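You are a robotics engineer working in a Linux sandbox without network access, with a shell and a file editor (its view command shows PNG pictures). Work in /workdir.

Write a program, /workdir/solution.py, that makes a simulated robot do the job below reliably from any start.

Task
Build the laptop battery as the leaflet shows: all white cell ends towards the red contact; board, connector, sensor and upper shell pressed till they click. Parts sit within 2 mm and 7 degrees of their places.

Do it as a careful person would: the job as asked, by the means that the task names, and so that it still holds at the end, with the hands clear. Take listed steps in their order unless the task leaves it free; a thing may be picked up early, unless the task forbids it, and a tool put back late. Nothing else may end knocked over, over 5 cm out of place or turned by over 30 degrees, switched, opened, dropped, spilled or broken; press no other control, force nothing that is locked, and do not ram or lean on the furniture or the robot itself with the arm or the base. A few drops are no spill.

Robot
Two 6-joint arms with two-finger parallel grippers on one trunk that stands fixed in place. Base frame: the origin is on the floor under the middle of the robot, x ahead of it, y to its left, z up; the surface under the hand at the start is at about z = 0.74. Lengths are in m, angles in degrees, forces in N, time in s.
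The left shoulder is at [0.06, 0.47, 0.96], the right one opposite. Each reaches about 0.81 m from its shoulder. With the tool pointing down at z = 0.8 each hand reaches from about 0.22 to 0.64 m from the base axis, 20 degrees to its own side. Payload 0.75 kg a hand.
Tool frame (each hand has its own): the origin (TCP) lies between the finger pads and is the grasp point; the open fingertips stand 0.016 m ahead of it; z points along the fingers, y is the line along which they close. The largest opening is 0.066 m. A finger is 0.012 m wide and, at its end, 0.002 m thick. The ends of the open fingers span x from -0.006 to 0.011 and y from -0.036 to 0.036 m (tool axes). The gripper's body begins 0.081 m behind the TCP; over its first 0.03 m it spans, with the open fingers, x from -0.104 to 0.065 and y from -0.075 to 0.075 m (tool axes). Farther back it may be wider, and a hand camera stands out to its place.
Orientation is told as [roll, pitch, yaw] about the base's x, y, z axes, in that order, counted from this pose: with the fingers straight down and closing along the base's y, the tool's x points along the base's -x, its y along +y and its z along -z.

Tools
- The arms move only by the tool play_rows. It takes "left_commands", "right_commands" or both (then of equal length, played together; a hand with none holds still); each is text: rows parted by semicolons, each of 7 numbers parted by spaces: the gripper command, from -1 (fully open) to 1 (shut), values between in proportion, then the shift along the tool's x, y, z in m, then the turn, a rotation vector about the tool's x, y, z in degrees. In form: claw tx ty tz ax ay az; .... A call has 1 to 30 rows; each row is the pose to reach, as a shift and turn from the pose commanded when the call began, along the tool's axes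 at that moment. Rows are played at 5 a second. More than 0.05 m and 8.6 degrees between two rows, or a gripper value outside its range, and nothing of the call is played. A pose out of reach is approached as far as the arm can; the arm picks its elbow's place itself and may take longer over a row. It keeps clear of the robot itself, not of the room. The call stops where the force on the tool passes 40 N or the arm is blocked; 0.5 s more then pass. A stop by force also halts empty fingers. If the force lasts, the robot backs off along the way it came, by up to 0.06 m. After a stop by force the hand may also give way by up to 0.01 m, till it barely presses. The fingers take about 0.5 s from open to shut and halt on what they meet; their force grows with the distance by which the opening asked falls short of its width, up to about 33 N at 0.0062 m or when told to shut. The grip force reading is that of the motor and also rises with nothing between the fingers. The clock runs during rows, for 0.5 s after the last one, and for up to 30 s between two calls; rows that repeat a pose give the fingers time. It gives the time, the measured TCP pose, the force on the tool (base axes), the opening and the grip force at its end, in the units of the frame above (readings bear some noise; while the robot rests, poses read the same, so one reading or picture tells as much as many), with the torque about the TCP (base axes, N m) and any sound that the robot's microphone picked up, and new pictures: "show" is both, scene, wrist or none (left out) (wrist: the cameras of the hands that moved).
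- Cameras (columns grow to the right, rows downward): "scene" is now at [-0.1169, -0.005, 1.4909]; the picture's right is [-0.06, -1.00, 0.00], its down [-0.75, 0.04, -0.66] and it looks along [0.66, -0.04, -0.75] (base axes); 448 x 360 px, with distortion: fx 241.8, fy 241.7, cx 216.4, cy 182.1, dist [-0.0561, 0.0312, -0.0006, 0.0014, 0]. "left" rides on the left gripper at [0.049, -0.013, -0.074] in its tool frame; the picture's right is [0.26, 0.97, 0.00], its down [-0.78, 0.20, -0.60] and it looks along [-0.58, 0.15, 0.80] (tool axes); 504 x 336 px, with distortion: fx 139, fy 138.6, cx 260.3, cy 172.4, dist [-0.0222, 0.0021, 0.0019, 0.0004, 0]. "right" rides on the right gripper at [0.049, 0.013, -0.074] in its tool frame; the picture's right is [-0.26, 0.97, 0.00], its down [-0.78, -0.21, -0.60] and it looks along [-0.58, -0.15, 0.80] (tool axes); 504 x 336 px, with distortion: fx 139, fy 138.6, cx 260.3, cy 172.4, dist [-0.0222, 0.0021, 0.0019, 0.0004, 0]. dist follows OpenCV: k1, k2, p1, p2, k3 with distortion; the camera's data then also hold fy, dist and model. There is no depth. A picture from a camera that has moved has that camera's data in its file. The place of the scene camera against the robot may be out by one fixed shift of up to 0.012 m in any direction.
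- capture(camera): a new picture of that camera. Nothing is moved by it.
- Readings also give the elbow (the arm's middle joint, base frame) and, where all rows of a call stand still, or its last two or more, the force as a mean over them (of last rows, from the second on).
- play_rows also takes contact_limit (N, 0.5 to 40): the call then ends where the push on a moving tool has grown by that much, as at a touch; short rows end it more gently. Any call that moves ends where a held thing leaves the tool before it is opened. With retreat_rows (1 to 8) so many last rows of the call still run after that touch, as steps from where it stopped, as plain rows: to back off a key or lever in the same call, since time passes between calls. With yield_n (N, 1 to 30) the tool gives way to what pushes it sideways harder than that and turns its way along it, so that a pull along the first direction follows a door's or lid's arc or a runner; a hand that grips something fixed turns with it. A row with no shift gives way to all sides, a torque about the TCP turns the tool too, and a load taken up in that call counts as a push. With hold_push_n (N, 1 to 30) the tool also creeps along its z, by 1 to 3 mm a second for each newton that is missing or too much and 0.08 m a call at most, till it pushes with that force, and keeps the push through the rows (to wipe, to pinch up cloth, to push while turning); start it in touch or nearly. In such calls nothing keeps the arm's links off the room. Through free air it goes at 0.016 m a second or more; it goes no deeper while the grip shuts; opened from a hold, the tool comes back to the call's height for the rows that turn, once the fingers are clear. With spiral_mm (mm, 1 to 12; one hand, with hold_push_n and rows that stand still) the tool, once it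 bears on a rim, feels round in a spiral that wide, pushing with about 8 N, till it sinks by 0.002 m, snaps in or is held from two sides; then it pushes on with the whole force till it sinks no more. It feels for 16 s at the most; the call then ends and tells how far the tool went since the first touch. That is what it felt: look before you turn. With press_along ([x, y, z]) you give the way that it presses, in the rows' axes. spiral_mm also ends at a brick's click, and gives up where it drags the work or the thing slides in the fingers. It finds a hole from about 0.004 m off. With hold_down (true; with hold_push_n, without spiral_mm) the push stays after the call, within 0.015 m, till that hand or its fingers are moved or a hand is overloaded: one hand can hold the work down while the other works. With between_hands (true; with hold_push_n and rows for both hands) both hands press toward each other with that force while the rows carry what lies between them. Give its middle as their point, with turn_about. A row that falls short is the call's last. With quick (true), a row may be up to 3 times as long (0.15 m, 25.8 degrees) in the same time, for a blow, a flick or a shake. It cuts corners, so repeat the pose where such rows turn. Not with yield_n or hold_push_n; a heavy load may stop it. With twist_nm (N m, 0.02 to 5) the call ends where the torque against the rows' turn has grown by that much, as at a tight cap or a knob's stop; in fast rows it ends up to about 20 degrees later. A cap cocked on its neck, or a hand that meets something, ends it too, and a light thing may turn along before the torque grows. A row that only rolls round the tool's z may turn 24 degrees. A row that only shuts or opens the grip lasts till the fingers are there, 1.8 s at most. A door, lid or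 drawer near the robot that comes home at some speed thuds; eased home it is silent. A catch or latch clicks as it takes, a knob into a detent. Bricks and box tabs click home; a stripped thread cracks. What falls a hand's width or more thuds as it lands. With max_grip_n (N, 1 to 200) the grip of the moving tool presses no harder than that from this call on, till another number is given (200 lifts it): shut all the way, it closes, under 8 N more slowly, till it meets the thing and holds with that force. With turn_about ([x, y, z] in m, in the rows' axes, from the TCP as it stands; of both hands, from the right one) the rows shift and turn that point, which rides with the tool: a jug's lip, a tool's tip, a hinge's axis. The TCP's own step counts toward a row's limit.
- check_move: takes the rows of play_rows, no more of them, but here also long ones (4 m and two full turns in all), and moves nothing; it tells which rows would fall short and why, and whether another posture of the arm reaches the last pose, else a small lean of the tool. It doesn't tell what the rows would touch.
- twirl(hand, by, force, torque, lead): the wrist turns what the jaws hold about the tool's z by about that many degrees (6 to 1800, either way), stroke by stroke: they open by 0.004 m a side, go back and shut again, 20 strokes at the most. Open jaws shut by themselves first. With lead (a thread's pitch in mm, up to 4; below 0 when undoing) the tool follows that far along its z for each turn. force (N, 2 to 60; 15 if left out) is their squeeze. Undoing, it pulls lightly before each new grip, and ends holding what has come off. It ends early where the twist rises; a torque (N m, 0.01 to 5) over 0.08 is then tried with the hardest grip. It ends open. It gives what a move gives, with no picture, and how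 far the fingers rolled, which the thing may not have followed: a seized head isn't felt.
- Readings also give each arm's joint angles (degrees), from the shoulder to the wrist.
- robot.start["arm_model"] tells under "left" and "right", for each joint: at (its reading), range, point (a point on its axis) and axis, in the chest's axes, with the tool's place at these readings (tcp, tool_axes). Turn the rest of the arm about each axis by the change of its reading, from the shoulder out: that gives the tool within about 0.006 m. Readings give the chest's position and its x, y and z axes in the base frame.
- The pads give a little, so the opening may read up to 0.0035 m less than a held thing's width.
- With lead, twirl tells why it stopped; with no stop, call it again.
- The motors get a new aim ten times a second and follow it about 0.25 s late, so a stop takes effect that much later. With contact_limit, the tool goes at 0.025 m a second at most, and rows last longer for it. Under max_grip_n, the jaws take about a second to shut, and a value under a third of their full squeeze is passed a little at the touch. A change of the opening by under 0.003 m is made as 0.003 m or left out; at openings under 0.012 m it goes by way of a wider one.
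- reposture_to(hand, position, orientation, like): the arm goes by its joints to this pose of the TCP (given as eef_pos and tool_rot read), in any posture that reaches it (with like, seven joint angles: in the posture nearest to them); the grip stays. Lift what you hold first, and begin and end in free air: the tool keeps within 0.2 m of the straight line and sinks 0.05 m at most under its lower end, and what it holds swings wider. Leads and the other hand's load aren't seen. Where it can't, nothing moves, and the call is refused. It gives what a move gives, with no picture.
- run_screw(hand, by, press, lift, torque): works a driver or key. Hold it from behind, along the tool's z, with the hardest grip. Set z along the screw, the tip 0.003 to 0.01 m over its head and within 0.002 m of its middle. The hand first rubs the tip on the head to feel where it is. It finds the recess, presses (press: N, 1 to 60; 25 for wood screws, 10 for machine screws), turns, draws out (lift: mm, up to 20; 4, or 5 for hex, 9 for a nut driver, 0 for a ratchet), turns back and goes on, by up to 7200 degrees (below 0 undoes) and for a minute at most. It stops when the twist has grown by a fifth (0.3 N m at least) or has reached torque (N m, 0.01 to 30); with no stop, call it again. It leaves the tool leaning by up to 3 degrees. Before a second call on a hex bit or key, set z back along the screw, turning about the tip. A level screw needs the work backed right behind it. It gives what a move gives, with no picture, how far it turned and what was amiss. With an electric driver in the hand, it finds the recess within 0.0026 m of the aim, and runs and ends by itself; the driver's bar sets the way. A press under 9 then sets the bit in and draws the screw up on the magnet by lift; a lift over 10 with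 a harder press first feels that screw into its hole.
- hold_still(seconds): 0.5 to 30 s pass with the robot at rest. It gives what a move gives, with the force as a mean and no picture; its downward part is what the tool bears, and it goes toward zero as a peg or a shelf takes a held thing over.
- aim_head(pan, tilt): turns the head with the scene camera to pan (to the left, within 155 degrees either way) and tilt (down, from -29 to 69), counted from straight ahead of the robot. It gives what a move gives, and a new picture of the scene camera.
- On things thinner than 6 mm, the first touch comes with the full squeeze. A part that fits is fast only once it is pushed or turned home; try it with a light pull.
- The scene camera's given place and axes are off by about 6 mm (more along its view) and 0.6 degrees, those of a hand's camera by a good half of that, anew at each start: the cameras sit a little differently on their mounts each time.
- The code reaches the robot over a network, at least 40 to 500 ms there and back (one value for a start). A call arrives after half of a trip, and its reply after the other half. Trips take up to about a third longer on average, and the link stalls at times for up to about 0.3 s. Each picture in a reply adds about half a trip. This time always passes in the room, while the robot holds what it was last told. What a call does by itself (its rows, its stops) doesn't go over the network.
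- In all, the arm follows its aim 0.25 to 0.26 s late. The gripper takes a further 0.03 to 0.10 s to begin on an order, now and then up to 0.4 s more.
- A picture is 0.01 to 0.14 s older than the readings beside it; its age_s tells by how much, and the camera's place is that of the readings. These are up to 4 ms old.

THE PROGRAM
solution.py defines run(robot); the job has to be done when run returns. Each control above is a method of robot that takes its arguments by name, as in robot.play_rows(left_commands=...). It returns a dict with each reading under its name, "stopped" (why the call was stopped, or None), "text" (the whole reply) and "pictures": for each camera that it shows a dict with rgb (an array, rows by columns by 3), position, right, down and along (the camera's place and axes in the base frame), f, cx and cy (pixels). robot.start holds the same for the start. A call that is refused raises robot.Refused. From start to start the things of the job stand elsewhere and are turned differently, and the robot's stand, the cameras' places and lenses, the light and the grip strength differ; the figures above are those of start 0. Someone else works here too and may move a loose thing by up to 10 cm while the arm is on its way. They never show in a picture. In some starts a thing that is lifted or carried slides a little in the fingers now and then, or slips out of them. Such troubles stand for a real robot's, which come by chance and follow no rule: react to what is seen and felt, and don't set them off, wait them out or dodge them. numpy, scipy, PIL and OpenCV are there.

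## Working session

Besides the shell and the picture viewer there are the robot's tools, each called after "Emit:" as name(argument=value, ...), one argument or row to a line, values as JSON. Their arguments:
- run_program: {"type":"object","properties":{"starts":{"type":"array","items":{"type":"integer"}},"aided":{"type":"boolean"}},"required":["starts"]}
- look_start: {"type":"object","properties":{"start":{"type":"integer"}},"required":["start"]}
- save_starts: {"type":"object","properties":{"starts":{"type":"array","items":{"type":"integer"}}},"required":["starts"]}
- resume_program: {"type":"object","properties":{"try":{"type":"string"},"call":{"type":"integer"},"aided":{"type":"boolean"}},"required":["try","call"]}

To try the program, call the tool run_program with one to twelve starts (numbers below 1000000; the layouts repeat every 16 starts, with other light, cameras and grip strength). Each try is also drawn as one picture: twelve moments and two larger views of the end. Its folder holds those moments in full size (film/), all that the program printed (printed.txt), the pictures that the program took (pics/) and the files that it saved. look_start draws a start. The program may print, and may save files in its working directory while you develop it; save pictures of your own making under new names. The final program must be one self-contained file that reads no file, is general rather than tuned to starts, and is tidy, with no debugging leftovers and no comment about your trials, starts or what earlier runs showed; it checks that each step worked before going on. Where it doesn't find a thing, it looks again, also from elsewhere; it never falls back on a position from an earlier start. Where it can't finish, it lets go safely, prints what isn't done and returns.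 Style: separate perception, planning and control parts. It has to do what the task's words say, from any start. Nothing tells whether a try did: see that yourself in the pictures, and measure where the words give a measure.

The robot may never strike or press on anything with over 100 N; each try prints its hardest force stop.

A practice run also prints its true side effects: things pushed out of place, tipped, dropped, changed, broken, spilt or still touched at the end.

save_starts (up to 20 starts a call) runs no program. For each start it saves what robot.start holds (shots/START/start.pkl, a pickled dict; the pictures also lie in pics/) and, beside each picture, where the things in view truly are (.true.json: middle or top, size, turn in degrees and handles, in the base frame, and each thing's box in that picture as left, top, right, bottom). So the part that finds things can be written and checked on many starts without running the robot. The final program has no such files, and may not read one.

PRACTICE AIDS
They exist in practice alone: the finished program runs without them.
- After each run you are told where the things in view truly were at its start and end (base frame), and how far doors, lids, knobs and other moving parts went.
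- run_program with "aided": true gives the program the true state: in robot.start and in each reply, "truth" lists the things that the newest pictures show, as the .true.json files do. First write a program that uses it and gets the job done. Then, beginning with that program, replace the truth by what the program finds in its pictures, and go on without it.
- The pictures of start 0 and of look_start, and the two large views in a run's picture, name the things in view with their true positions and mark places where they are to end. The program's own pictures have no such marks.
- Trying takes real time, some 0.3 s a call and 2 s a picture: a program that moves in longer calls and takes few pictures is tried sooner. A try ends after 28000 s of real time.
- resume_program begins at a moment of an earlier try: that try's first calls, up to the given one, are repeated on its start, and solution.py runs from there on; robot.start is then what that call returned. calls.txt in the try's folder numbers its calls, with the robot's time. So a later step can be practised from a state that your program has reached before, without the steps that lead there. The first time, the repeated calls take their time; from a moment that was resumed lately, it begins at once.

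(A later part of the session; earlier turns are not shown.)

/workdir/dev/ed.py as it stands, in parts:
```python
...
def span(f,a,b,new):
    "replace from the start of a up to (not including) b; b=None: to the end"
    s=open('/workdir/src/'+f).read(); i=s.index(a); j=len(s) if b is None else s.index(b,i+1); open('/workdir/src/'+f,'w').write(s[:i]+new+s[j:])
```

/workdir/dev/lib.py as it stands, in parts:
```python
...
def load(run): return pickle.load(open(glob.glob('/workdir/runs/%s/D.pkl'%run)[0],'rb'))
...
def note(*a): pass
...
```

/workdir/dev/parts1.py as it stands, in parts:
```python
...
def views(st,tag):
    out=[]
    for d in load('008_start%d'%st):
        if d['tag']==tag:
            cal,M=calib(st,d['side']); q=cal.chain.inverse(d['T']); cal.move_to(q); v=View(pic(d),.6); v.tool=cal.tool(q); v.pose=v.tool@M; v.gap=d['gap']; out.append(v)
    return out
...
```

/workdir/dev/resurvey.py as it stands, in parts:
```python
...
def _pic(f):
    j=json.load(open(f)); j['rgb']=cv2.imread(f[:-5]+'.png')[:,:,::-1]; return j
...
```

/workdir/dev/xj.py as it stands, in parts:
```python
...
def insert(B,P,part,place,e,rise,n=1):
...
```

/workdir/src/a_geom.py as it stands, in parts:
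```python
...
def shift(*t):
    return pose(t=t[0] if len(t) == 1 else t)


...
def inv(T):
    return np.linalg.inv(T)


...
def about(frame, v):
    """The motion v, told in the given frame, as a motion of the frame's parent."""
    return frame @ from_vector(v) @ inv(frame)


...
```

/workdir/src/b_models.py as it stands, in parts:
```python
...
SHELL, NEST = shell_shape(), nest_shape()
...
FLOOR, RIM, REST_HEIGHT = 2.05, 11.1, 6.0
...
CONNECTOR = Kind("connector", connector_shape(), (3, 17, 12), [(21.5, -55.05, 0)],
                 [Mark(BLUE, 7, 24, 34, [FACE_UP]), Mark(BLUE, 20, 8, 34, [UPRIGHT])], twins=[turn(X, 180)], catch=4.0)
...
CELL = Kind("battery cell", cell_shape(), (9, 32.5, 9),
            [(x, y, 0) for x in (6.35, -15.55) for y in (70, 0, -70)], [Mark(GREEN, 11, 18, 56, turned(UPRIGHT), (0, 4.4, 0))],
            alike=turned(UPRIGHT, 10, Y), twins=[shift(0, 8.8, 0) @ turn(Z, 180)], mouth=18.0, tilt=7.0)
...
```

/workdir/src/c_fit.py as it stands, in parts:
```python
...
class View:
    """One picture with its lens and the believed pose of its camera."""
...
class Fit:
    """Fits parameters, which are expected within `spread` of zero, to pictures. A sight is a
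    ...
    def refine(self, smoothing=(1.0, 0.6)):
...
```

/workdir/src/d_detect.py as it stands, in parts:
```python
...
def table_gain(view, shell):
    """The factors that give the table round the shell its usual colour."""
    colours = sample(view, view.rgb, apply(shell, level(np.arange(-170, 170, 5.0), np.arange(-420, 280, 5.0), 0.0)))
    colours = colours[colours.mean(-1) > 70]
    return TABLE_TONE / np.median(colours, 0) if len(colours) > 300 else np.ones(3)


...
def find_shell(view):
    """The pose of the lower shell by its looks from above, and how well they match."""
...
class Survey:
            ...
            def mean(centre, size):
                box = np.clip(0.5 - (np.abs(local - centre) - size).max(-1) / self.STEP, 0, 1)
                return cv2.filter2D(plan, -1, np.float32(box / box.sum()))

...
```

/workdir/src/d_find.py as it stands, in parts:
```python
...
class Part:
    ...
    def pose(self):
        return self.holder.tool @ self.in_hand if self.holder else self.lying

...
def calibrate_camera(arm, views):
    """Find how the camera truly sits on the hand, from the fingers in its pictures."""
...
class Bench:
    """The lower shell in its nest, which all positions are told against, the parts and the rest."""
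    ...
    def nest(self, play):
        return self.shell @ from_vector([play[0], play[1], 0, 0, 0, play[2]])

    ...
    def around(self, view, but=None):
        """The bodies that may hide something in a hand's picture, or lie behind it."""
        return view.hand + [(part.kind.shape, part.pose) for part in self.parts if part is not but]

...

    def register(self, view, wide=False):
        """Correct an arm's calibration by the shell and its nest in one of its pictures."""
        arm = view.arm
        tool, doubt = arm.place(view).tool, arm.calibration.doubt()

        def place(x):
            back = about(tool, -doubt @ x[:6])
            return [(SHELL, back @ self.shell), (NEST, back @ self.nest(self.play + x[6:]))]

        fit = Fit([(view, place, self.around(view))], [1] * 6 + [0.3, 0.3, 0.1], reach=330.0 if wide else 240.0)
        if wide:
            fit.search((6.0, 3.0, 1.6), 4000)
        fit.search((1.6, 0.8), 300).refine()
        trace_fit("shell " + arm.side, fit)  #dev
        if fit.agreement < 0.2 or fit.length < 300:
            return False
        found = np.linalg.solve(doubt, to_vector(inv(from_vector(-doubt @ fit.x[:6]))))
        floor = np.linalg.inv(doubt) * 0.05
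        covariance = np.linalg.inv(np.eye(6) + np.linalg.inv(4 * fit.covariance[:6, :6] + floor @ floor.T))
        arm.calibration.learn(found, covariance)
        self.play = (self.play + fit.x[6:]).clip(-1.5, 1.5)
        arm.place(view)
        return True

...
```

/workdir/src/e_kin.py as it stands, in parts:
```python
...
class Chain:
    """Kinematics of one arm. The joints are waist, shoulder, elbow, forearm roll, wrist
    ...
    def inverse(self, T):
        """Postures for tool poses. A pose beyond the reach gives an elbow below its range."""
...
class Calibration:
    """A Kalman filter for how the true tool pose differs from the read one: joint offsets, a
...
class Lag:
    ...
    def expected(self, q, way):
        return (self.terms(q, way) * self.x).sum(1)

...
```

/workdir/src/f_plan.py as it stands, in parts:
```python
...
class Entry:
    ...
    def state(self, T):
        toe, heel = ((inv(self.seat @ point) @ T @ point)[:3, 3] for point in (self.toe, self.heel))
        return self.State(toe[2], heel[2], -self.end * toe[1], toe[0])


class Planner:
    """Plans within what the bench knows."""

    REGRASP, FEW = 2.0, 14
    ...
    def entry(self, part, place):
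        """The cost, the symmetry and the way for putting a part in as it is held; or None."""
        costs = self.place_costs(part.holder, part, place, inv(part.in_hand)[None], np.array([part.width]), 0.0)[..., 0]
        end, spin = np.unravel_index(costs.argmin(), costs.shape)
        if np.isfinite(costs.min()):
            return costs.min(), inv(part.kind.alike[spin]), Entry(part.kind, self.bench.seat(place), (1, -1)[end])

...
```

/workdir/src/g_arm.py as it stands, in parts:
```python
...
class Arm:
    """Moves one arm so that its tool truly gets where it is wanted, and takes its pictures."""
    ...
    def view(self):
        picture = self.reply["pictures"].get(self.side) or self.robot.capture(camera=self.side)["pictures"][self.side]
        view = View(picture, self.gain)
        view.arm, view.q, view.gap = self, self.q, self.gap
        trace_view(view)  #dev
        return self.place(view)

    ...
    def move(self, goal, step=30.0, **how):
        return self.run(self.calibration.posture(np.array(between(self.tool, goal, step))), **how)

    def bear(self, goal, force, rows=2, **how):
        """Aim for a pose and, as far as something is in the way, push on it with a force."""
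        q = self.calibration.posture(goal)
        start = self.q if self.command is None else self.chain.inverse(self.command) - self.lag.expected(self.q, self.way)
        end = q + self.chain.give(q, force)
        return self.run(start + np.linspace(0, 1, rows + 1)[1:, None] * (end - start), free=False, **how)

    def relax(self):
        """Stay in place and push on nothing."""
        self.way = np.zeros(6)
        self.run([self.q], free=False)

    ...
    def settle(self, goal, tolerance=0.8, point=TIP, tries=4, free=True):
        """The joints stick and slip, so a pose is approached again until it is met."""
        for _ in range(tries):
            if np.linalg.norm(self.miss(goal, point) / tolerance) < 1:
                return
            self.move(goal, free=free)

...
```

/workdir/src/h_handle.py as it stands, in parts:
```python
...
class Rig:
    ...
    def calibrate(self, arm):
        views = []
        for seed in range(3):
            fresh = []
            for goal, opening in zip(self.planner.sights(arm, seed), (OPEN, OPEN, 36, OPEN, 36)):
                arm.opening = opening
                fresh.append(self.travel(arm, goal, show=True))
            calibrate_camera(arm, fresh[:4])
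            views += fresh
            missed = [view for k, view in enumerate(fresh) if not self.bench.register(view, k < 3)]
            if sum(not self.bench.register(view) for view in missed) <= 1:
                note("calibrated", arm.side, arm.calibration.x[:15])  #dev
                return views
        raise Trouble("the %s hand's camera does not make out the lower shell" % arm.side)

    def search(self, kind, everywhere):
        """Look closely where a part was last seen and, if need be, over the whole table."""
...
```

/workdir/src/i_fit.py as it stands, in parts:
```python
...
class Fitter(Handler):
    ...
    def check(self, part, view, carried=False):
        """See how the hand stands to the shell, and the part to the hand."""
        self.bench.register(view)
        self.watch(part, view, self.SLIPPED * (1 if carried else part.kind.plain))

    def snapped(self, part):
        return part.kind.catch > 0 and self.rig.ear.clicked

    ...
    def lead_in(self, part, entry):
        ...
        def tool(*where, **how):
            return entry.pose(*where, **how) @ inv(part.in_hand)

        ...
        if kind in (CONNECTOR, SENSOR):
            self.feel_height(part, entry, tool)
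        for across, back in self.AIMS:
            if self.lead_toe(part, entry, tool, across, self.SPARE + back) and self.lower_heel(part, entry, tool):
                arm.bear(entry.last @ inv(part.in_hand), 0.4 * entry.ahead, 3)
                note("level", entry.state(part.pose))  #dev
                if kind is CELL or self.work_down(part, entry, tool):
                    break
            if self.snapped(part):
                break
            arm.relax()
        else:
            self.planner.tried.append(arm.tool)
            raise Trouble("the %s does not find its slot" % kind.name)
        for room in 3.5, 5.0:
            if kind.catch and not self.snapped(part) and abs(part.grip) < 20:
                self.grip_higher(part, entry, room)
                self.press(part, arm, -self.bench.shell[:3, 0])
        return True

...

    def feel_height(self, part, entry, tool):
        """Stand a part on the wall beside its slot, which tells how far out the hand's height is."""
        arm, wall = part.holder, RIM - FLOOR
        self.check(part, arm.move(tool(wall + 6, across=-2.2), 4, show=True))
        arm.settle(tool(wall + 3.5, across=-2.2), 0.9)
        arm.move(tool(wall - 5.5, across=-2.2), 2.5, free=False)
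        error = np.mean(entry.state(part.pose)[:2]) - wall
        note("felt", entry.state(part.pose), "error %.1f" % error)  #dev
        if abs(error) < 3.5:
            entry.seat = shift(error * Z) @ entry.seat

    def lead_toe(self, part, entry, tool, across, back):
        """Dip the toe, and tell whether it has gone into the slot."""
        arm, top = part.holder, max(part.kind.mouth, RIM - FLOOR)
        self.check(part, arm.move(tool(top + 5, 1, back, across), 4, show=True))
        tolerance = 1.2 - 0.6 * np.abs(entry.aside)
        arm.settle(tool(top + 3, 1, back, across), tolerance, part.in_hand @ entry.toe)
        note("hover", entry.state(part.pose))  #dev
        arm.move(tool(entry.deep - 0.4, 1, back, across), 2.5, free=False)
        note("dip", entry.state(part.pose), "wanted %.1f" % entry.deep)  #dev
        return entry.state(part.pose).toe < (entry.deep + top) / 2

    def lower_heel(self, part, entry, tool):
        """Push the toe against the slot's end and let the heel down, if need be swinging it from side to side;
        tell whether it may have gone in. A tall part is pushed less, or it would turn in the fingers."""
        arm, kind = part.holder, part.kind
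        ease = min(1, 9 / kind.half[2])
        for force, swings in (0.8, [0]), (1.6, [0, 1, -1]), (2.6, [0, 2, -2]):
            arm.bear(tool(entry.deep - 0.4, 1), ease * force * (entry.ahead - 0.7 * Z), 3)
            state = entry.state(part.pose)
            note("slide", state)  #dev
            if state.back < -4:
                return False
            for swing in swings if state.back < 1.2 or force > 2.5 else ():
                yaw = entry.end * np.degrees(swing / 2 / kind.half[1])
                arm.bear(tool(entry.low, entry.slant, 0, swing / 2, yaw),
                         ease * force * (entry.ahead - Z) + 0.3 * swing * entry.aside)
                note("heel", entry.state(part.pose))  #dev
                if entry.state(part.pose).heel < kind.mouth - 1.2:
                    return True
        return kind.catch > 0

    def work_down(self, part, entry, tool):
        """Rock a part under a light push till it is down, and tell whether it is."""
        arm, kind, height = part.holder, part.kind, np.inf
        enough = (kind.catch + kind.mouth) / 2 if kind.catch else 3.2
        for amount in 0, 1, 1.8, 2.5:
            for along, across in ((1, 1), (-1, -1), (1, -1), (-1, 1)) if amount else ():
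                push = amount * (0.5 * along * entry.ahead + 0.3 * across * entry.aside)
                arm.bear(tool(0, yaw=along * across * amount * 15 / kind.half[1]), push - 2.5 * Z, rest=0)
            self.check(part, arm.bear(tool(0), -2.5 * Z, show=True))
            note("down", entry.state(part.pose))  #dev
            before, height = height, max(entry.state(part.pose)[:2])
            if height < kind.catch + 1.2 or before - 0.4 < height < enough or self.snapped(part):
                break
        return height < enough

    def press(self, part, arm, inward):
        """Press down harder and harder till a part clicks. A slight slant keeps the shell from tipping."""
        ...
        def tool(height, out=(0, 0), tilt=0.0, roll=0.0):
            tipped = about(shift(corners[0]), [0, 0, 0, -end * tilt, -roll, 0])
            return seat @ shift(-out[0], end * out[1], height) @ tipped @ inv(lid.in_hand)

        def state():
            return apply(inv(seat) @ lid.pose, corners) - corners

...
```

```bash
cd /workdir && python3 - <<'E'
import sys; sys.path.insert(0,'dev'); from ed import *
span('d_find.py','    def register(self, view, wide=False):','        arm = view.arm','''    def calibrate(self, arm, views):
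        """Calibrate an arm afresh by its pictures of the shell, the plainest first; give the share that do not fit."""
        arm.calibration, missed = Calibration(arm.chain), views
        for least in 0.33, 0.3, 0.25:
            missed = [view for view in missed if not self.register(view, True, least)]
        return len(missed) / len(views)

    def register(self, view, wide=False, least=0.2, surprise=np.inf):
        """Correct an arm's calibration by the shell and its nest in one of its pictures,
        unless they fit too badly or are too far from where they were expected."""
''')
sub('d_find.py','''        if fit.agreement < 0.2 or fit.length < 300:''','''        if fit.agreement < least or fit.length < 300 or np.linalg.norm(fit.x[:6]) > surprise:''')
span('h_handle.py','            views += fresh\n','                note("calibrated"','''            views = fresh + views
            if self.bench.calibrate(arm, views) < 0.25:
''')
E
sed -n '/def calibrate(self, arm, views)/,/def follow/p' src/d_find.py; sed -n '/def calibrate(self, arm)/,/def search/p' src/h_handle.py
cat > dev/recal.py <<'E'
from resurvey import *
import resurvey as R
class A:
    place=Arm.place
def trace_fit(tag,fit,*a): LOG.append('%.2f'%fit.agreement)
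import lib; lib.trace_fit=trace_fit
for run in sys.argv[1:]:
    d=glob.glob('/workdir/runs/%s*'%run)[0]; num=lambda f:int(os.path.basename(f).split('_')[0])
    sc=View(_pic(sorted(glob.glob(d+'/pics/*_scene.json'),key=num)[1])) if 0 else View(R._pic(sorted(glob.glob(d+'/pics/*_scene.json'),key=num)[1]))
    B=Bench(); score,B.shell=find_shell(sc)
    for side,sign in ('left',1),('right',-1):
        fs=sorted(glob.glob('%s/pics/*_%s.json'%(d,side)),key=num)[1:10]
        if len(fs)<9: continue
        a=A(); a.side=side; a.chain=Chain([60,470*sign,960]); a.calibration=Calibration(a.chain); a.mount=m=pickle.load(open('/workdir/dev/mount0.pkl','rb'))[side]; views=[]
        for f,gap in zip(fs,(66,66,66,66,66,66,36,66,36)):
            v=View(R._pic(f)); v.q=a.chain.inverse(v.told@inv(m)); v.gap=gap; v.arm=a; views.append(a.place(v))
        g=np.median([table_gain(v,B.shell) for v in views[:4]],0)
        for v in views: v.rgb*=g
        LOG=[]; t=time.time(); calibrate_camera(a,views[4:8]); LOG=[]
        print(run,side,B.shell[:3,3],B.calibrate(a,views[4:]),LOG,a.calibration.x[:9].round(1),'%.0fs'%(time.time()-t))
E
dev/py dev/recal.py 022_start139 021_start122 022_start138 019_start85 019_start87 017_start69 021_start111
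```

```text
    def calibrate(self, arm, views):
        """Calibrate an arm afresh by its pictures of the shell, the plainest first; give the share that do not fit."""
        arm.calibration, missed = Calibration(arm.chain), views
        for least in 0.33, 0.3, 0.25:
            missed = [view for view in missed if not self.register(view, True, least)]
        return len(missed) / len(views)

    def register(self, view, wide=False, least=0.2, surprise=np.inf):
        """Correct an arm's calibration by the shell and its nest in one of its pictures,
        unless they fit too badly or are too far from where they were expected."""
        arm = view.arm
        tool, doubt = arm.place(view).tool, arm.calibration.doubt()

        def place(x):
            back = about(tool, -doubt @ x[:6])
            return [(SHELL, back @ self.shell), (NEST, back @ self.nest(self.play + x[6:]))]

        fit = Fit([(view, place, self.around(view))], [1] * 6 + [0.3, 0.3, 0.1], reach=330.0 if wide else 240.0)
        if wide:
            fit.search((6.0, 3.0, 1.6), 4000)
        fit.search((1.6, 0.8), 300).refine()
        trace_fit("shell " + arm.side, fit)  #dev
        if fit.agreement < least or fit.length < 300 or np.linalg.norm(fit.x[:6]) > surprise:
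            return False
        found = np.linalg.solve(doubt, to_vector(inv(from_vector(-doubt @ fit.x[:6]))))
        floor = np.linalg.inv(doubt) * 0.05
        covariance = np.linalg.inv(np.eye(6) + np.linalg.inv(4 * fit.covariance[:6, :6] + floor @ floor.T))
        arm.calibration.learn(found, covariance)
        self.play = (self.play + fit.x[6:]).clip(-1.5, 1.5)
        arm.place(view)
        return True

    def follow(self, part, views, spread, bodies, tag):
    def calibrate(self, arm):
        views = []
        for seed in range(3):
            fresh = []
            for goal, opening in zip(self.planner.sights(arm, seed), (OPEN, OPEN, 36, OPEN, 36)):
                arm.opening = opening
                fresh.append(self.travel(arm, goal, show=True))
            calibrate_camera(arm, fresh[:4])
            views = fresh + views
            if self.bench.calibrate(arm, views) < 0.25:
                note("calibrated", arm.side, arm.calibration.x[:15])  #dev
                return views
        raise Trouble("the %s hand's camera does not make out the lower shell" % arm.side)

    def search(self, kind, everywhere):
022_start139 left [483.  67. 740.] 0.0 ['0.47', '0.38', '0.35', '0.38', '0.34'] [ -0.8   0.    0.    2.3  -0.6  -0.7 -16.    6.7  -1. ] 4s
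021_start122 left [489.  64. 740.] 0.0 ['0.46', '0.32', '0.34', '0.35', '0.31', '0.32', '0.31'] [-0.8  0.1 -0.2  3.   1.6  1.6 -4.3  2.1 -1.4] 5s
021_start122 right [489.  64. 740.] 0.0 ['0.38', '0.41', '0.46', '0.41', '0.44'] [ 0.5  0.   0.  -0.7  0.7 -0.2 -4.6  3.1 -0.4] 5s
022_start138 left [504.  52. 740.] 0.0 ['0.35', '0.41', '0.35', '0.39', '0.38'] [-1.   0.4 -0.1  2.8  1.7  1.3 13.2 -9.5  1.4] 5s
022_start138 right [504.  52. 740.] 0.0 ['0.40', '0.37', '0.37', '0.38', '0.39'] [ 0.3  0.1  0.2 -0.5  0.8 -0.4 10.2 -7.4  2. ] 5s
019_start85 left [444.  16. 740.] 0.0 ['0.37', '0.48', '0.42', '0.40', '0.35'] [-1.9  0.2 -0.2  6.  -1.  -0.2 -8.1  1.9 -1.6] 5s
019_start85 right [444.  16. 740.] 0.0 ['0.41', '0.40', '0.39', '0.43', '0.44'] [-0.9  0.  -0.2  1.9 -0.8 -2.5 -8.5  4.9 -0.8] 5s
019_start87 left [444.  16. 740.] 0.0 ['0.38', '0.44', '0.39', '0.40', '0.31', '0.31'] [-0.5  0.2  0.1  1.8  1.1 -1.2  0.1  4.4  0.4] 5s
019_start87 right [444.  16. 740.] 0.0 ['0.39', '0.40', '0.39', '0.42', '0.38'] [  0.    0.2   0.   -2.4  -1.    0.3 -11.5  10.9   0.2] 4s
017_start69 left [432.  10. 740.] 0.0 ['0.19', '0.45', '0.40', '0.44', '0.38', '0.38'] [ -1.9   0.1  -0.1   6.1  -1.1  -0.4 -20.6  -3.9  -1.3] 5s
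017_start69 right [432.  10. 740.] 0.0 ['0.47', '0.42', '0.40', '0.44', '0.49'] [ -0.2  -0.    0.1   2.1  -0.7  -1.9 -15.   -3.7   0.5] 5s
021_start111 left [438.  64. 740.] 0.0 ['0.34', '0.32', '0.33', '0.36', '0.29', '0.32', '0.32', '0.29', '0.29'] [ -0.8   0.1  -0.1   2.   -0.9   1.  -12.7   3.   -0.3] 7s
021_start111 right [438.  64. 740.] 0.0 ['0.39', '0.38', '0.36', '0.46', '0.40'] [ 0.3 -0.2 -0.2  1.   0.6 -1.6 -4.9  2.2 -0.1] 4s
```

```bash
cd /workdir && python3 - <<'E'
import sys; sys.path.insert(0,'dev'); from ed import *
sub('d_find.py','''        for least in 0.33, 0.3, 0.25:
            missed = [view for view in missed if not self.register(view, True, least)]''','''        for wide, least in (True, 0.33), (True, 0.3), (True, 0.25), (False, 0.2):
            missed = [view for view in missed if not self.register(view, wide, least)]''')
span('i_fit.py','    def feel_height(self','    def lead_toe(self','''    def feel_height(self, part, entry, tool):
        """Stand a part on the wall beside its slot, clear of the contacts: that tells how far out the hand's height is."""
        arm, wall = part.holder, RIM - FLOOR
        beside = dict(across=-4.2, back=3.0 * entry.end * (1 if part.kind is CONNECTOR else -1))
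        self.check(part, arm.move(tool(wall + 6, **beside), 4, show=True))
        arm.settle(tool(wall + 3.5, **beside), 0.9)
        arm.move(tool(wall - 5, **beside), 2.5, free=False)
        error = np.mean(entry.state(part.pose)[:2]) - wall
        note("felt", entry.state(part.pose), "error %.1f" % error)  #dev
        arm.relax()
        arm.move(shift(0, 0, 4) @ arm.tool, 2, free=False)
        if abs(error) < 3.8:
            entry.seat = shift(error * Z) @ entry.seat

    def draw_out(self, part, entry):
        """Lift a part straight off its slot. If the light shell is seen to come along, lower it and lift in another way."""
        arm, rise = part.holder, RIM - FLOOR + 2.5 - min(entry.state(part.pose)[:2])
        arm.relax()
        start = arm.tool
        for yaw in (0, 2, -2) if rise > 1.5 and part.kind is not CELL else ():
            lifted = about(shift(part.pose[:3, 3]), [0, 0, rise, 0, 0, yaw]) @ start
            if self.bench.register(arm.bear(lifted, 0.2 * entry.aside, 4, show=True), least=0.1, surprise=3.3):
                break
            note("CAME ALONG", yaw)  #dev
            arm.move(start, 2, free=False)

''')
sub('i_fit.py','''            if self.snapped(part):
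                break
            arm.relax()
        else:''','''            if self.snapped(part):
                break
            self.draw_out(part, entry)
        else:''')
sub('i_fit.py','''            if state.back < -4:
                return False''','''            if state.back < -4 or abs(state.across) > 3.2:
                return False''')
sub('i_fit.py','''                if entry.state(part.pose).heel < kind.mouth - 1.2:
                    return True
        return kind.catch > 0''','''                if entry.state(part.pose).heel < kind.mouth - 1.2:
                    return True
        return kind.catch > 0 and abs(entry.state(part.pose).across) < 3.2''')
sub('i_fit.py','''        return height < enough

''','''        return height < enough and abs(entry.state(part.pose).across) < 3.2

''')
E
grep -h "^\[.*\] \(slide\|down\|heel\)" runs/02[0-2]_*/log.txt | awk '{a=$NF<0?-$NF:$NF; k=$3" "int(a); n[k]++} END{for(k in n) print k,n[k]}' | sort
```

```text
down 0 171
down 1 8
down 11 1
down 12 1
down 15 1
down 19 1
down 2 3
down 21 1
down 4 1
down 6 1
down 9 2
heel 0 197
heel 1 104
heel 12 1
heel 15 2
heel 2 23
heel 3 21
heel 4 4
heel 5 2
heel 6 2
heel 7 1
heel 8 3
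slide 0 189
slide 1 89
slide 2 30
slide 3 22
slide 4 8
slide 5 2
slide 6 2
slide 7 1
```

```bash
cd /workdir && python3 - <<'E'
import sys; sys.path.insert(0,'dev'); from ed import *
span('d_find.py','    def register(self, view, wide=False, least','        found = np.linalg.solve(doubt','''    def fit_shell(self, view, wide=False):
        """Fit the shell and its nest to a hand's picture; the first six numbers tell how far out the arm is."""
        tool, doubt = view.arm.place(view).tool, view.arm.calibration.doubt()

        def place(x):
            back = about(tool, -doubt @ x[:6])
            return [(SHELL, back @ self.shell), (NEST, back @ self.nest(self.play + x[6:]))]

        fit = Fit([(view, place, self.around(view))], [1] * 6 + [0.3, 0.3, 0.1], reach=330.0 if wide else 240.0)
        if wide:
            fit.search((6.0, 3.0, 1.6), 4000)
        fit.search((1.6, 0.8), 300).refine()
        trace_fit("shell " + view.arm.side, fit)  #dev
        return fit

    def shell_lifted(self, view):
        return np.linalg.norm(self.fit_shell(view).x[:6]) > 3.3

    def register(self, view, wide=False, least=0.2):
        """Correct an arm's calibration by the shell in one of its pictures, and tell whether that fits well enough."""
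        arm, fit = view.arm, self.fit_shell(view, wide)
        if fit.agreement < least or fit.length < 300:
            return False
        doubt = arm.calibration.doubt()
''')
sub('i_fit.py','''            if self.bench.register(arm.bear(lifted, 0.2 * entry.aside, 4, show=True), least=0.1, surprise=3.3):''','''            if not self.bench.shell_lifted(arm.bear(lifted, 0.2 * entry.aside, 4, show=True)):''')
import glob,re
for f in sorted(glob.glob('runs/02[0-2]_*/log.txt')):
    L=[l for l in open(f) if re.match(r'\[\d+ \d+\] (===|slide|heel|level|down|dip|TROUBLE|review|SOUND)',l)]
    for i,l in enumerate(L):
        if 'STEP' in l: step=l.split()[4]
        if ' slide ' in l and abs(float(l.split()[-1]))>2.6:
            print(f[5:17],step,' | '.join(' '.join(x.split()[2:3]+x.split()[4::2][:4]) for x in L[i:i+4]))
E
```

```text
020_start102 10 slide 11.0 18.4 -3.2 3.2 | heel 9.6 13.9 -3.1 1.0 | level 11.8 11.9 -2.3 1.1 | review cell 0.0 0.4 -1.7]
020_start102 11 slide 9.0 16.8 -2.5 -2.8 | heel 9.1 13.9 -3.2 -2.5 | level 11.7 11.9 -2.0 -3.4 | review cell 0.0 1.0 -1.4]
020_start106 7 slide 11.3 18.8 -3.7 3.5 | heel 8.3 13.0 -2.8 0.3 | level 11.8 11.5 -2.3 0.2 | review cell 0.1 -0.4 0.4]
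020_start106 10 slide 11.2 18.9 -3.6 4.2 | heel 9.4 13.8 -3.3 2.9 | level 12.4 12.2 -2.2 0.9 | review cell 0.7 0.4 -0.8]
020_start109 7 slide 10.3 17.8 -3.8 3.3 | heel 8.2 12.9 -3.4 2.2 | level 11.3 11.3 -2.9 2.4 | review cell 0.9 -0.2 -2.2]
020_start109 10 slide 10.1 17.6 -2.9 3.5 | heel 7.1 11.6 -2.5 1.6 | level 11.4 11.2 -1.8 0.7 | review cell -0.1 -0.0 0.1]
020_start109 11 slide 9.6 17.8 -0.6 2.8 | heel 4.9 9.5 -1.3 -0.2 | level 10.2 10.0 -1.3 0.5 | review cell 1.2 -0.2 -1.1]
020_start96/ 7 slide 10.3 18.0 -4.4 4.9 | dip 11.9 19.8 4.4 1.2 | slide 9.7 17.5 -3.5 3.4 | heel 7.6 12.2 -3.1 0.8
020_start96/ 7 slide 9.7 17.5 -3.5 3.4 | heel 7.6 12.2 -3.1 0.8 | level 10.9 10.8 -2.7 0.3 | review cell 1.0 -0.9 -2.0]
020_start98/ 10 slide 10.1 17.7 -3.7 4.8 | heel 7.5 11.9 -2.9 3.0 | level 11.4 11.3 -1.7 1.9 | review cell 0.2 -0.1 0.4]
021_start110 12 slide 10.0 17.7 -2.2 -3.4 | heel 9.5 14.0 -3.1 -2.9 | level 12.4 12.5 -1.9 -1.7 | review cell 0.4 1.7 -1.7]
021_start111 7 slide 10.0 17.4 -2.6 2.7 | heel 9.4 13.9 -3.2 1.4 | level 11.1 11.0 -2.4 -0.2 | review cell 0.5 0.8 -2.0]
021_start111 9 slide 9.4 16.9 -4.2 3.0 | dip 9.6 17.6 3.0 -0.3 | slide 8.3 15.8 -3.6 3.1 | heel 7.5 11.9 -3.5 1.3
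021_start111 9 slide 8.3 15.8 -3.6 3.1 | heel 7.5 11.9 -3.5 1.3 | level 10.9 10.7 -3.1 -0.1 | review cell 0.3 -1.5 -1.9]
021_start111 10 slide 9.9 17.4 -2.2 2.7 | heel 9.0 13.2 -2.8 1.7 | level 11.8 11.5 -2.4 0.3 | review cell 0.9 1.3 -1.6]
021_start112 7 slide 10.2 17.6 -4.3 4.1 | dip 11.7 19.7 3.7 1.1 | slide 9.8 17.2 -3.8 2.3 | heel 8.0 12.1 -3.0 1.0
021_start112 11 slide 9.6 17.2 -2.5 -2.9 | heel 9.2 13.5 -3.3 -4.7 | level 13.5 12.9 -2.8 -4.6 | review cell -0.3 0.4 2.5]
021_start112 12 slide 9.5 17.2 -2.6 -2.9 | heel 7.6 11.9 -2.5 -4.0 | level 11.6 11.4 -1.8 -3.8 | review cell 1.3 0.1 -1.0]
021_start115 0 slide 5.0 11.4 -1.2 -2.9 | heel 6.2 10.0 -1.3 -3.2 | heel 6.0 9.7 -1.4 -3.3 | heel 6.1 9.8 -1.5 -2.8
021_start115 0 slide 5.0 11.0 -1.4 -3.6 | heel 6.3 9.9 -1.7 -3.5 | heel 6.3 9.5 -1.6 -3.7 | heel 6.0 9.6 -1.8 -2.5
021_start115 7 slide 10.7 18.3 -3.7 3.1 | heel 8.6 13.0 -3.3 1.7 | level 11.6 11.5 -2.0 1.0 | review cell 0.0 0.3 0.3]
021_start115 10 slide 10.3 18.0 -3.3 4.0 | heel 7.9 12.6 -3.0 0.4 | level 10.7 10.5 -1.7 -0.4 | review cell 0.9 0.8 -1.3]
021_start115 12 slide 11.0 18.9 -1.1 5.2 | heel 8.4 13.3 -0.9 1.5 | level 12.3 12.4 -1.2 0.9 | review cell 0.2 0.7 -0.4]
021_start122 12 slide 12.2 19.7 -1.4 3.2 | heel 8.6 12.9 -1.0 0.2 | level 12.1 11.6 -0.7 0.7 | review cell 1.1 1.1 1.0]
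021_start123 7 slide 10.5 17.9 -3.9 2.9 | heel 8.7 13.1 -3.4 1.8 | level 11.2 10.7 -2.3 0.4 | review cell -0.0 -0.2 0.9]
021_start123 10 slide 11.4 19.2 -2.7 4.2 | heel 8.8 13.2 -2.1 0.1 | level 11.2 11.1 -2.4 -0.7 | review cell 0.3 0.2 -0.1]
022_start113 5 slide 8.7 13.7 -4.6 -2.7 | dip 20.7 27.0 7.5 4.1 | dip 17.4 24.0 6.3 4.9 | dip 16.8 23.6 7.9 2.7
022_start113 5 slide 0.5 6.2 -3.1 3.1 | heel -0.3 1.0 -4.9 2.6 | level -5.0 -5.4 -4.4 2.9 | down -2.6 -3.3 -5.5 2.3
022_start116 5 slide 10.0 15.5 -3.0 3.1 | heel 10.5 12.0 -4.8 5.6 | heel 9.7 11.0 -5.7 7.3 | heel 9.9 11.4 -5.8 8.2
022_start117 7 slide 9.4 16.9 -3.4 3.6 | heel 10.2 14.4 -3.8 1.2 | level 12.5 12.2 -3.2 0.4 | review cell 0.8 0.2 0.1]
022_start117 8 slide 11.4 19.1 -1.6 2.7 | heel 7.9 12.4 -1.5 -1.1 | level 10.2 10.0 -1.4 -2.2 | review cell 0.8 0.0 -0.3]
022_start117 10 slide 10.2 17.8 -3.4 4.0 | heel 8.9 12.9 -3.2 2.4 | level 11.6 11.5 -2.0 0.7 | review cell 0.3 1.3 -1.3]
022_start117 12 slide 16.6 24.1 -4.9 6.5 | dip 11.9 20.3 5.5 -0.5 | slide 12.7 20.5 -1.0 1.2 | heel 8.0 12.8 -0.6 2.0
022_start130 8 slide 11.5 19.1 -1.0 2.9 | heel 9.0 13.3 -0.9 0.6 | level 12.4 12.0 -0.1 0.8 | review cell 1.0 0.1 -1.3]
022_start130 9 slide 7.7 15.5 -1.8 -3.3 | heel 8.7 13.1 -2.1 -1.2 | level 13.6 13.2 -2.4 -1.4 | review cell 0.0 -0.3 -3.1]
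022_start130 12 slide 9.6 17.4 -1.5 -3.7 | heel 7.8 12.8 -1.7 -2.6 | level 12.9 12.7 -2.1 -2.6 | review cell 0.2 -0.1 0.3]
022_start131 7 slide 10.2 17.7 -3.9 3.7 | heel 9.3 13.4 -3.8 1.7 | level 12.1 11.6 -3.5 1.3 | review cell 0.4 0.1 0.7]
022_start137 1 slide 5.2 12.0 -1.0 3.2 | heel 6.1 10.4 -1.1 3.9 | slide 5.6 12.0 -1.2 3.3 | heel 6.4 10.3 -1.3 3.1
022_start137 1 slide 5.6 12.0 -1.2 3.3 | heel 6.4 10.3 -1.3 3.1 | heel 6.6 10.3 -1.3 2.9 | heel 6.5 10.3 -1.3 3.5
022_start137 1 slide 6.0 12.2 -1.1 2.9 | heel 6.8 10.2 -1.2 3.2 | heel 6.9 10.3 -1.3 3.2 | heel 6.9 10.2 -1.3 4.5
022_start137 7 slide 11.0 18.7 -3.5 4.2 | heel 7.6 12.1 -2.2 0.1 | level 10.1 10.0 -2.6 0.2 | review cell 0.6 -0.0 -1.2]
022_start137 9 slide 9.1 16.3 -2.9 -3.3 | heel 6.5 11.0 -2.2 -2.5 | level 11.8 11.6 -2.6 -2.7 | review cell 1.2 0.5 -1.2]
022_start137 10 slide 10.7 18.5 -3.4 3.4 | heel 7.0 11.1 -2.2 0.4 | level 10.1 10.0 -3.1 0.4 | review cell 0.7 0.6 -1.7]
022_start138 4 slide 5.3 11.8 -0.7 5.9 | heel 6.2 9.6 -4.4 5.7 | slide 5.3 10.8 -5.5 7.1 | dip 1.0 8.5 5.4 0.4
022_start138 4 slide 5.3 10.8 -5.5 7.1 | dip 1.0 8.5 5.4 0.4 | slide -0.1 6.1 -0.4 0.9 | heel -0.3 3.3 -0.4 1.4
022_start138 10 slide 11.7 19.2 -4.0 3.1 | dip 13.7 22.0 6.2 2.3 | slide 12.4 19.6 -4.1 6.5 | dip 6.8 14.5 0.9 -0.2
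022_start138 10 slide 12.4 19.6 -4.1 6.5 | dip 6.8 14.5 0.9 -0.2 | slide 8.6 16.1 -2.5 2.1 | heel 5.7 10.2 -1.8 0.7
```

```bash
cd /workdir && python3 - <<'E'
import sys; sys.path.insert(0,'dev'); from ed import *
sub('f_plan.py','''        return self.State(toe[2], heel[2], -self.end * toe[1], toe[0])
''','''        return self.State(toe[2], heel[2], -self.end * toe[1], toe[0])

    def strayed(self, T):
        """Whether a flat part is beside its slot."""
        return self.kind is not CELL and abs(self.state(T).across) > 3.4
''')
sub('i_fit.py','state.back < -4 or abs(state.across) > 3.2:','state.back < -4 or entry.strayed(part.pose):')
sub('i_fit.py','kind.catch > 0 and abs(entry.state(part.pose).across) < 3.2','kind.catch > 0 and not entry.strayed(part.pose)')
sub('i_fit.py','height < enough and abs(entry.state(part.pose).across) < 3.2','height < enough and not entry.strayed(part.pose)')
E
sed -n '/STEP 9/,/STEP 13/p' runs/022_start130/log.txt | grep -v "fit .* shell\|truth" | cut -c1-150 | sed -n '20,110p'; sed -n '160,176p' runs/022_start130/calls.txt;  grep -B12 -A8 "STOPPED" runs/022_start130/log.txt | cut -c1-150
```

```text
[439 849]  fit 175 lying battery cell agr 0.41 len 231 [-0.0 0.0 -3.8 -0.5 -0.3 0.5] share 0.83 [0.0]
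[439 849] review battery cell [0.3 0.0 -2.5 -0.3 0.0 -3.1] True
[439 849] === STEP 10 battery cell cpu 122
[439 849] plan battery cell 1.1 (left,False) [278.4 135.7 749.0]
[441 858]  fit 176 lying battery cell agr 0.32 len 300 [0.7 -1.7 -2.4 0.2 -0.7 1.5] share 0.89 [0.0 -67.1]
[441 858]  fit 177 lying battery cell agr 0.37 len 288 [-4.1 22.6 -5.6 -6.2 -0.6 0.6] share 0.88 [0.0 -128.2]
[441 858]  fit 178 lying battery cell agr 0.32 len 298 [-2.0 11.1 -2.5 0.0 -0.6 1.5] share 0.89 [0.0 -55.5]
[441 858]  fit 179 lying battery cell agr 0.38 len 288 [4.0 -15.4 -5.4 -6.2 -0.8 0.6] share 0.88 [0.0 -88.6]
[441 858]  fit 180 lying battery cell agr 0.32 len 300 [5.9 -26.7 -1.5 1.2 -1.0 1.6] share 0.89 [0.0 -83.1]
[442 861]  fit 181 lying battery cell agr 0.30 len 649 [-0.1 -0.2 -0.9 -0.5 -0.2 -0.3] share 0.84 [0.0 -123.2]
[447 867] at the grasp left [0.9 -1.1 0.2]
[448 869] gap 16.7 of 18.0
[449 870]  fit 182 held battery cell agr 0.31 len 370 [-0.8 0.0 0.4 0.0 -1.2 -0.1] share 0.71 [0.0 -142.9]
[449 870] plan battery cell 0.7 (left,False) [277.6 133.8 772.0]
[450 874]  fit 184 held battery cell agr 0.25 len 403 [0.6 0.1 -1.1 0.1 2.9 0.0] share 0.54 [0.0 -211.4]
[451 877]  fit 186 held battery cell agr 0.22 len 403 [0.0 -0.0 0.3 -0.1 -1.5 -0.0] share 0.53 [0.0]
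[455 882] hover toe 20.4 heel 28.2 back 2.5 across -1.1
[456 883] dip toe 11.7 heel 19.6 back 2.0 across -0.6 wanted 10.1
[457 885] slide toe 9.5 heel 17.1 back -2.7 across 1.0
[458 886] heel toe 9.2 heel 13.3 back -2.8 across -1.0
[459 887] level toe 12.0 heel 11.6 back -3.0 across -0.1
[463 893]  fit 188 lying battery cell agr 0.25 len 172 [-0.0 -0.1 -0.9 1.0 0.0 0.3] share 0.89 [0.0]
[463 893] review battery cell [0.1 -0.1 -0.5 -0.2 -0.1 0.6] True
[463 893] === STEP 11 battery cell cpu 129
[463 893] plan battery cell 9.9 (right,False) [622.5 -45.6 749.0]
[465 902]  fit 189 lying battery cell agr 0.51 len 215 [1.6 -0.1 -2.5 -0.5 0.5 2.1] share 0.91 [-77.3 0.0]
[465 902] plan battery cell 10.7 (right,False) [624.4 -54.5 747.7]
[466 904]  fit 190 lying battery cell agr 0.50 len 254 [0.1 -0.1 -1.0 -0.4 0.7 -0.1] share 0.92 [0.0 -153.7]
[467 906]  fit 191 lying battery cell agr 0.50 len 565 [-0.2 -0.2 -0.9 -0.5 0.2 -0.3] share 0.89 [0.0]
[474 914] at the grasp right [-0.8 -0.3 -1.7]
[476 917] gap 16.7 of 18.0
[477 918]  fit 192 held battery cell agr 0.57 len 322 [0.0 -0.0 1.0 0.3 0.7 -0.8] share 0.90 [0.0]
[477 918] plan battery cell 2.1 (right,False) [623.3 -55.8 766.6]
[478 922]  fit 194 held battery cell agr 0.29 len 314 [0.0 0.1 -0.1 0.1 0.0 0.4] share 0.83 [0.0]
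[479 924]  fit 196 held battery cell agr 0.41 len 320 [0.1 0.0 0.0 0.2 0.9 0.1] share 0.79 [0.0]
[483 929] hover toe 19.9 heel 27.9 back 2.9 across -0.7
[484 931] dip toe 13.3 heel 20.5 back -0.2 across 1.8 wanted 10.1
[485 932] slide toe 10.4 heel 18.1 back -1.5 across -1.2
[486 934] heel toe 10.9 heel 15.3 back -1.9 across -1.3
[487 935] level toe 14.9 heel 14.2 back -1.5 across -0.9
[491 940]  fit 198 lying battery cell agr 0.49 len 202 [-0.0 1.3 -2.7 0.4 0.1 0.3] share 0.84 [0.0]
[491 940] review battery cell [0.2 1.3 -1.9 -0.2 1.3 -1.5] True
[491 940] === STEP 12 battery cell cpu 134
[491 940] plan battery cell 16.1 (left,False) (right,True) [660.7 139.0 749.0]
[494 952]  fit 199 lying battery cell agr 0.39 len 247 [2.9 -0.7 -1.2 0.1 0.2 1.4] share 0.92 [0.0 -89.1]
[494 952]  fit 200 lying battery cell agr 0.38 len 246 [13.4 -24.5 -1.2 0.4 0.2 1.4] share 0.92 [0.0 -200.1]
[494 952]  fit 201 lying battery cell agr 0.39 len 247 [8.1 -12.6 -1.2 0.2 0.2 1.4] share 0.92 [0.0 -82.4]
[494 952]  fit 202 lying battery cell agr 0.40 len 247 [-2.4 11.1 -1.3 0.3 -0.3 1.3] share 0.92 [0.0 -90.8]
[494 952]  fit 203 lying battery cell agr 0.20 len 287 [-8.1 21.0 2.7 -3.4 -1.4 -0.0] share 0.78 [-79.5 0.0]
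[494 952] plan battery cell 16.7 (left,False) (right,True) [663.6 138.3 747.8]
[495 955]  fit 204 lying battery cell agr 0.45 len 242 [0.1 -0.3 0.2 -0.7 1.3 0.0] share 0.97 [0.0 -171.1]
[496 957]  fit 205 lying battery cell agr 0.46 len 555 [0.0 -0.1 0.1 -0.4 -0.3 -0.0] share 0.92 [0.0]
[503 965] at the grasp left [-4.1 4.3 -13.1]
[503 965] TROUBLE the fingers do not get to the battery cell
[505 968] plan battery cell 19.0 (left,False) (right,True) [663.7 137.8 748.0]
[506 970]  fit 206 lying battery cell agr 0.48 len 241 [0.4 -0.4 -0.2 0.2 -0.7 0.0] share 0.97 [0.0]
[507 971]  fit 207 lying battery cell agr 0.48 len 546 [-0.1 0.3 0.5 0.4 -0.1 -0.0] share 0.92 [0.0]
[514 979] at the grasp left [-3.8 3.4 -11.0]
[514 979] TROUBLE the fingers do not get to the battery cell
[516 982] plan battery cell 20.7 (left,False) (right,True) [663.9 137.7 748.3]
[516 982] TROUBLE the battery cell cannot be picked up
[526 1011] found battery cell (1.28,663,137,749) (-0.25,768,-46,749) (-0.36,694,114,749) (-0.4,673,164,749) (-0.47,657,101,749)
[526 1011] plan battery cell 20.1 (left,False) (right,True) [663.2 136.5 749.0]
[528 1021]  fit 208 lying battery cell agr 0.46 len 239 [0.4 1.3 -0.3 -0.4 1.8 1.3] share 0.97 [0.0 -79.9]
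[529 1023]  fit 209 lying battery cell agr 0.47 len 546 [0.0 -0.0 -0.2 -0.2 -0.2 0.1] share 0.92 [0.0 -155.5]
[536 1031] at the grasp left [-2.7 3.2 -9.8]
[536 1031] TROUBLE the fingers do not get to the battery cell
[538 1034] plan battery cell 21.2 (left,False) (right,True) [663.7 137.8 748.4]
[540 1041]  fit 210 lying battery cell agr 0.38 len 301 [-0.9 1.6 1.5 1.0 0.7 0.7] share 0.84 [0.0]
[540 1041]  fit 211 lying battery cell agr 0.31 len 334 [-1.0 -17.1 9.9 6.4 3.2 5.1] share 0.77 [0.0]
[540 1041]  fit 212 lying battery cell agr 0.38 len 301 [4.2 -9.9 1.8 0.7 1.9 1.0] share 0.84 [0.0]
[540 1041]  fit 213 lying battery cell agr 0.38 len 297 [-6.1 13.2 1.1 0.3 1.5 0.5] share 0.84 [0.0]
[540 1041]  fit 214 lying battery cell agr 0.38 len 295 [-10.8 24.5 0.5 -0.1 1.3 0.1] share 0.85 [0.0]
[541 1044]  fit 215 lying battery cell agr 0.26 len 661 [-2.8 -0.8 1.1 -0.0 0.2 1.5] share 0.72 [0.0]
[546 1049] at the grasp left [1.0 2.4 -1.2]
[548 1052] gap 16.3 of 18.0
[549 1054]  fit 216 held battery cell agr 0.38 len 359 [-2.9 -0.1 -0.9 0.9 -0.8 0.1] share 0.79 [0.0]
[549 1054] plan battery cell 3.7 (left,False) (right,True) [662.4 137.3 772.8]
[551 1063]  fit 217 held battery cell agr 0.47 len 355 [-0.5 0.0 0.5 0.2 -0.6 0.1] share 0.87 [0.0]
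[554 1072]  fit 218 offered battery cell agr 0.40 len 492 [0.1 -2.2 0.2 0.8 1.8 0.9] share 0.88 [0.0]
[555 1073]  fit 219 offered battery cell agr 0.43 len 983 [-0.0 -0.1 -0.5 0.7 0.2 -0.1] share 0.81 [0.0]
[558 1077] at the grasp right [0.3 -0.2 0.0]
[559 1079] gap 16.7 of 18.0
[564 1090]  fit 220 held battery cell agr 0.40 len 311 [0.3 -0.2 -0.2 -0.8 -0.7 0.9] share 0.64 [0.0]
[564 1090] plan battery cell 1.2 (right,False) [342.9 39.7 854.5]
[566 1098]  fit 222 held battery cell agr 0.28 len 298 [-0.4 0.1 0.2 0.3 0.5 -0.1] share 0.54 [0.0]
[567 1101]  fit 224 held battery cell agr 0.28 len 296 [0.1 -0.0 -0.1 -0.1 0.3 0.1] share 0.50 [0.0]
[571 1106] hover toe 21.0 heel 28.9 back 1.9 across -0.1
[572 1108] dip toe 10.4 heel 18.1 back 2.0 across -1.0 wanted 10.1
[573 1109] slide toe 9.6 heel 17.4 back -1.5 across -3.7
[574 1110] heel toe 7.8 heel 12.8 back -1.7 across -2.6
160 332.6 s play_rows
161 334.4 s play_rows
162 335.4 s play_rows
163 336.4 s play_rows
164 337.4 s play_rows
165 338.8 s play_rows
166 340.6 s play_rows
167 342.9 s play_rows
168 344.4 s play_rows
169 346.0 s play_rows
170 351.7 s play_rows
171 354.8 s play_rows
172 356.4 s play_rows
173 357.1 s reposture_to
174 358.3 s play_rows
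175 360.3 s play_rows
176 365.2 s play_rows
[171 352]  fit 66 lying control board agr 0.37 len 787 [2.1 -2.8 -0.2 2.8 -0.4 -0.1] share 0.87 [0.0 -628.6]
[171 352]    truth lying err [-1.1 -1.3 -0.1] tool [-0.6 -1.6 -0.0] start off 3.6 tilt 93 
[171 352]  fit 67 lying control board agr 0.25 len 686 [-2.2 4.8 -0.0 2.6 2.5 -0.1] share 0.64 [0.0 -329.5]
[171 352]    truth lying err [14.6 -28.3 0.1] tool [-31.3 -1.3 -5.4] start off 37.1 tilt 93 
[171 352]  fit 68 lying control board agr 0.37 len 787 [-7.9 14.5 -0.2 2.9 -0.4 -0.1] share 0.87 [0.0 -630.9]
[171 352]    truth lying err [-1.1 -1.3 -0.1] tool [-0.6 -1.6 -0.0] start off 17.2 tilt 93 
[171 352]  fit 69 lying control board agr 0.36 len 787 [12.1 -20.1 -0.3 2.8 -0.8 -0.1] share 0.87 [0.0 -630.0]
[171 352]    truth lying err [-1.1 -1.3 -0.2] tool [-0.6 -1.6 0.1] start off 23.0 tilt 93 
[171 352]  fit 70 lying control board agr 0.22 len 949 [6.2 -9.7 1.2 0.6 1.1 0.1] share 0.20 [0.0 -499.4]
[171 352]    truth lying err [-17.1 26.4 1.3] tool [31.2 -1.8 3.9] start off 43.0 tilt 93 
[172 355]  fit 71 lying control board agr 0.33 len 1596 [0.1 -0.2 -0.5 -0.7 0.6 0.0] share 0.84 [0.0]
[172 355]    truth lying err [-0.9 -1.4 -0.6] tool [-0.9 -1.6 0.3] start off 1.7 tilt 93 
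[173 356] STOPPED stopped in row 3 (right hand): the force on the tool passed its limit at 40 N (the readings are from after the stop); the commanded 
[173 356] TROUBLE the right arm was stopped
[176 360] plan control board 6.2 (right,False) (left,True) (right,True) [523.1 -421.4 742.4]
[178 367]  fit 72 lying control board agr 0.33 len 823 [0.5 0.4 0.2 -4.1 1.5 0.1] share 0.76 [0.0]
[178 367]    truth lying err [-0.5 -1.0 -0.5] tool [0.7 0.9 0.4] start off 1.8 tilt 93 
[178 367]  fit 73 lying control board agr 0.23 len 871 [-3.5 7.2 2.8 -4.6 0.9 -0.0] share 0.35 [0.0]
[178 367]    truth lying err [15.5 -28.9 0.8] tool [32.7 0.9 -2.4] start off 40.8 tilt 93 
[178 367]  fit 74 lying control board agr 0.33 len 824 [-9.5 17.7 0.9 -4.2 1.5 0.1] share 0.76 [0.0]
[178 367]    truth lying err [-0.5 -1.0 -0.4] tool [0.7 0.9 0.4] start off 20.9 tilt 93 
```

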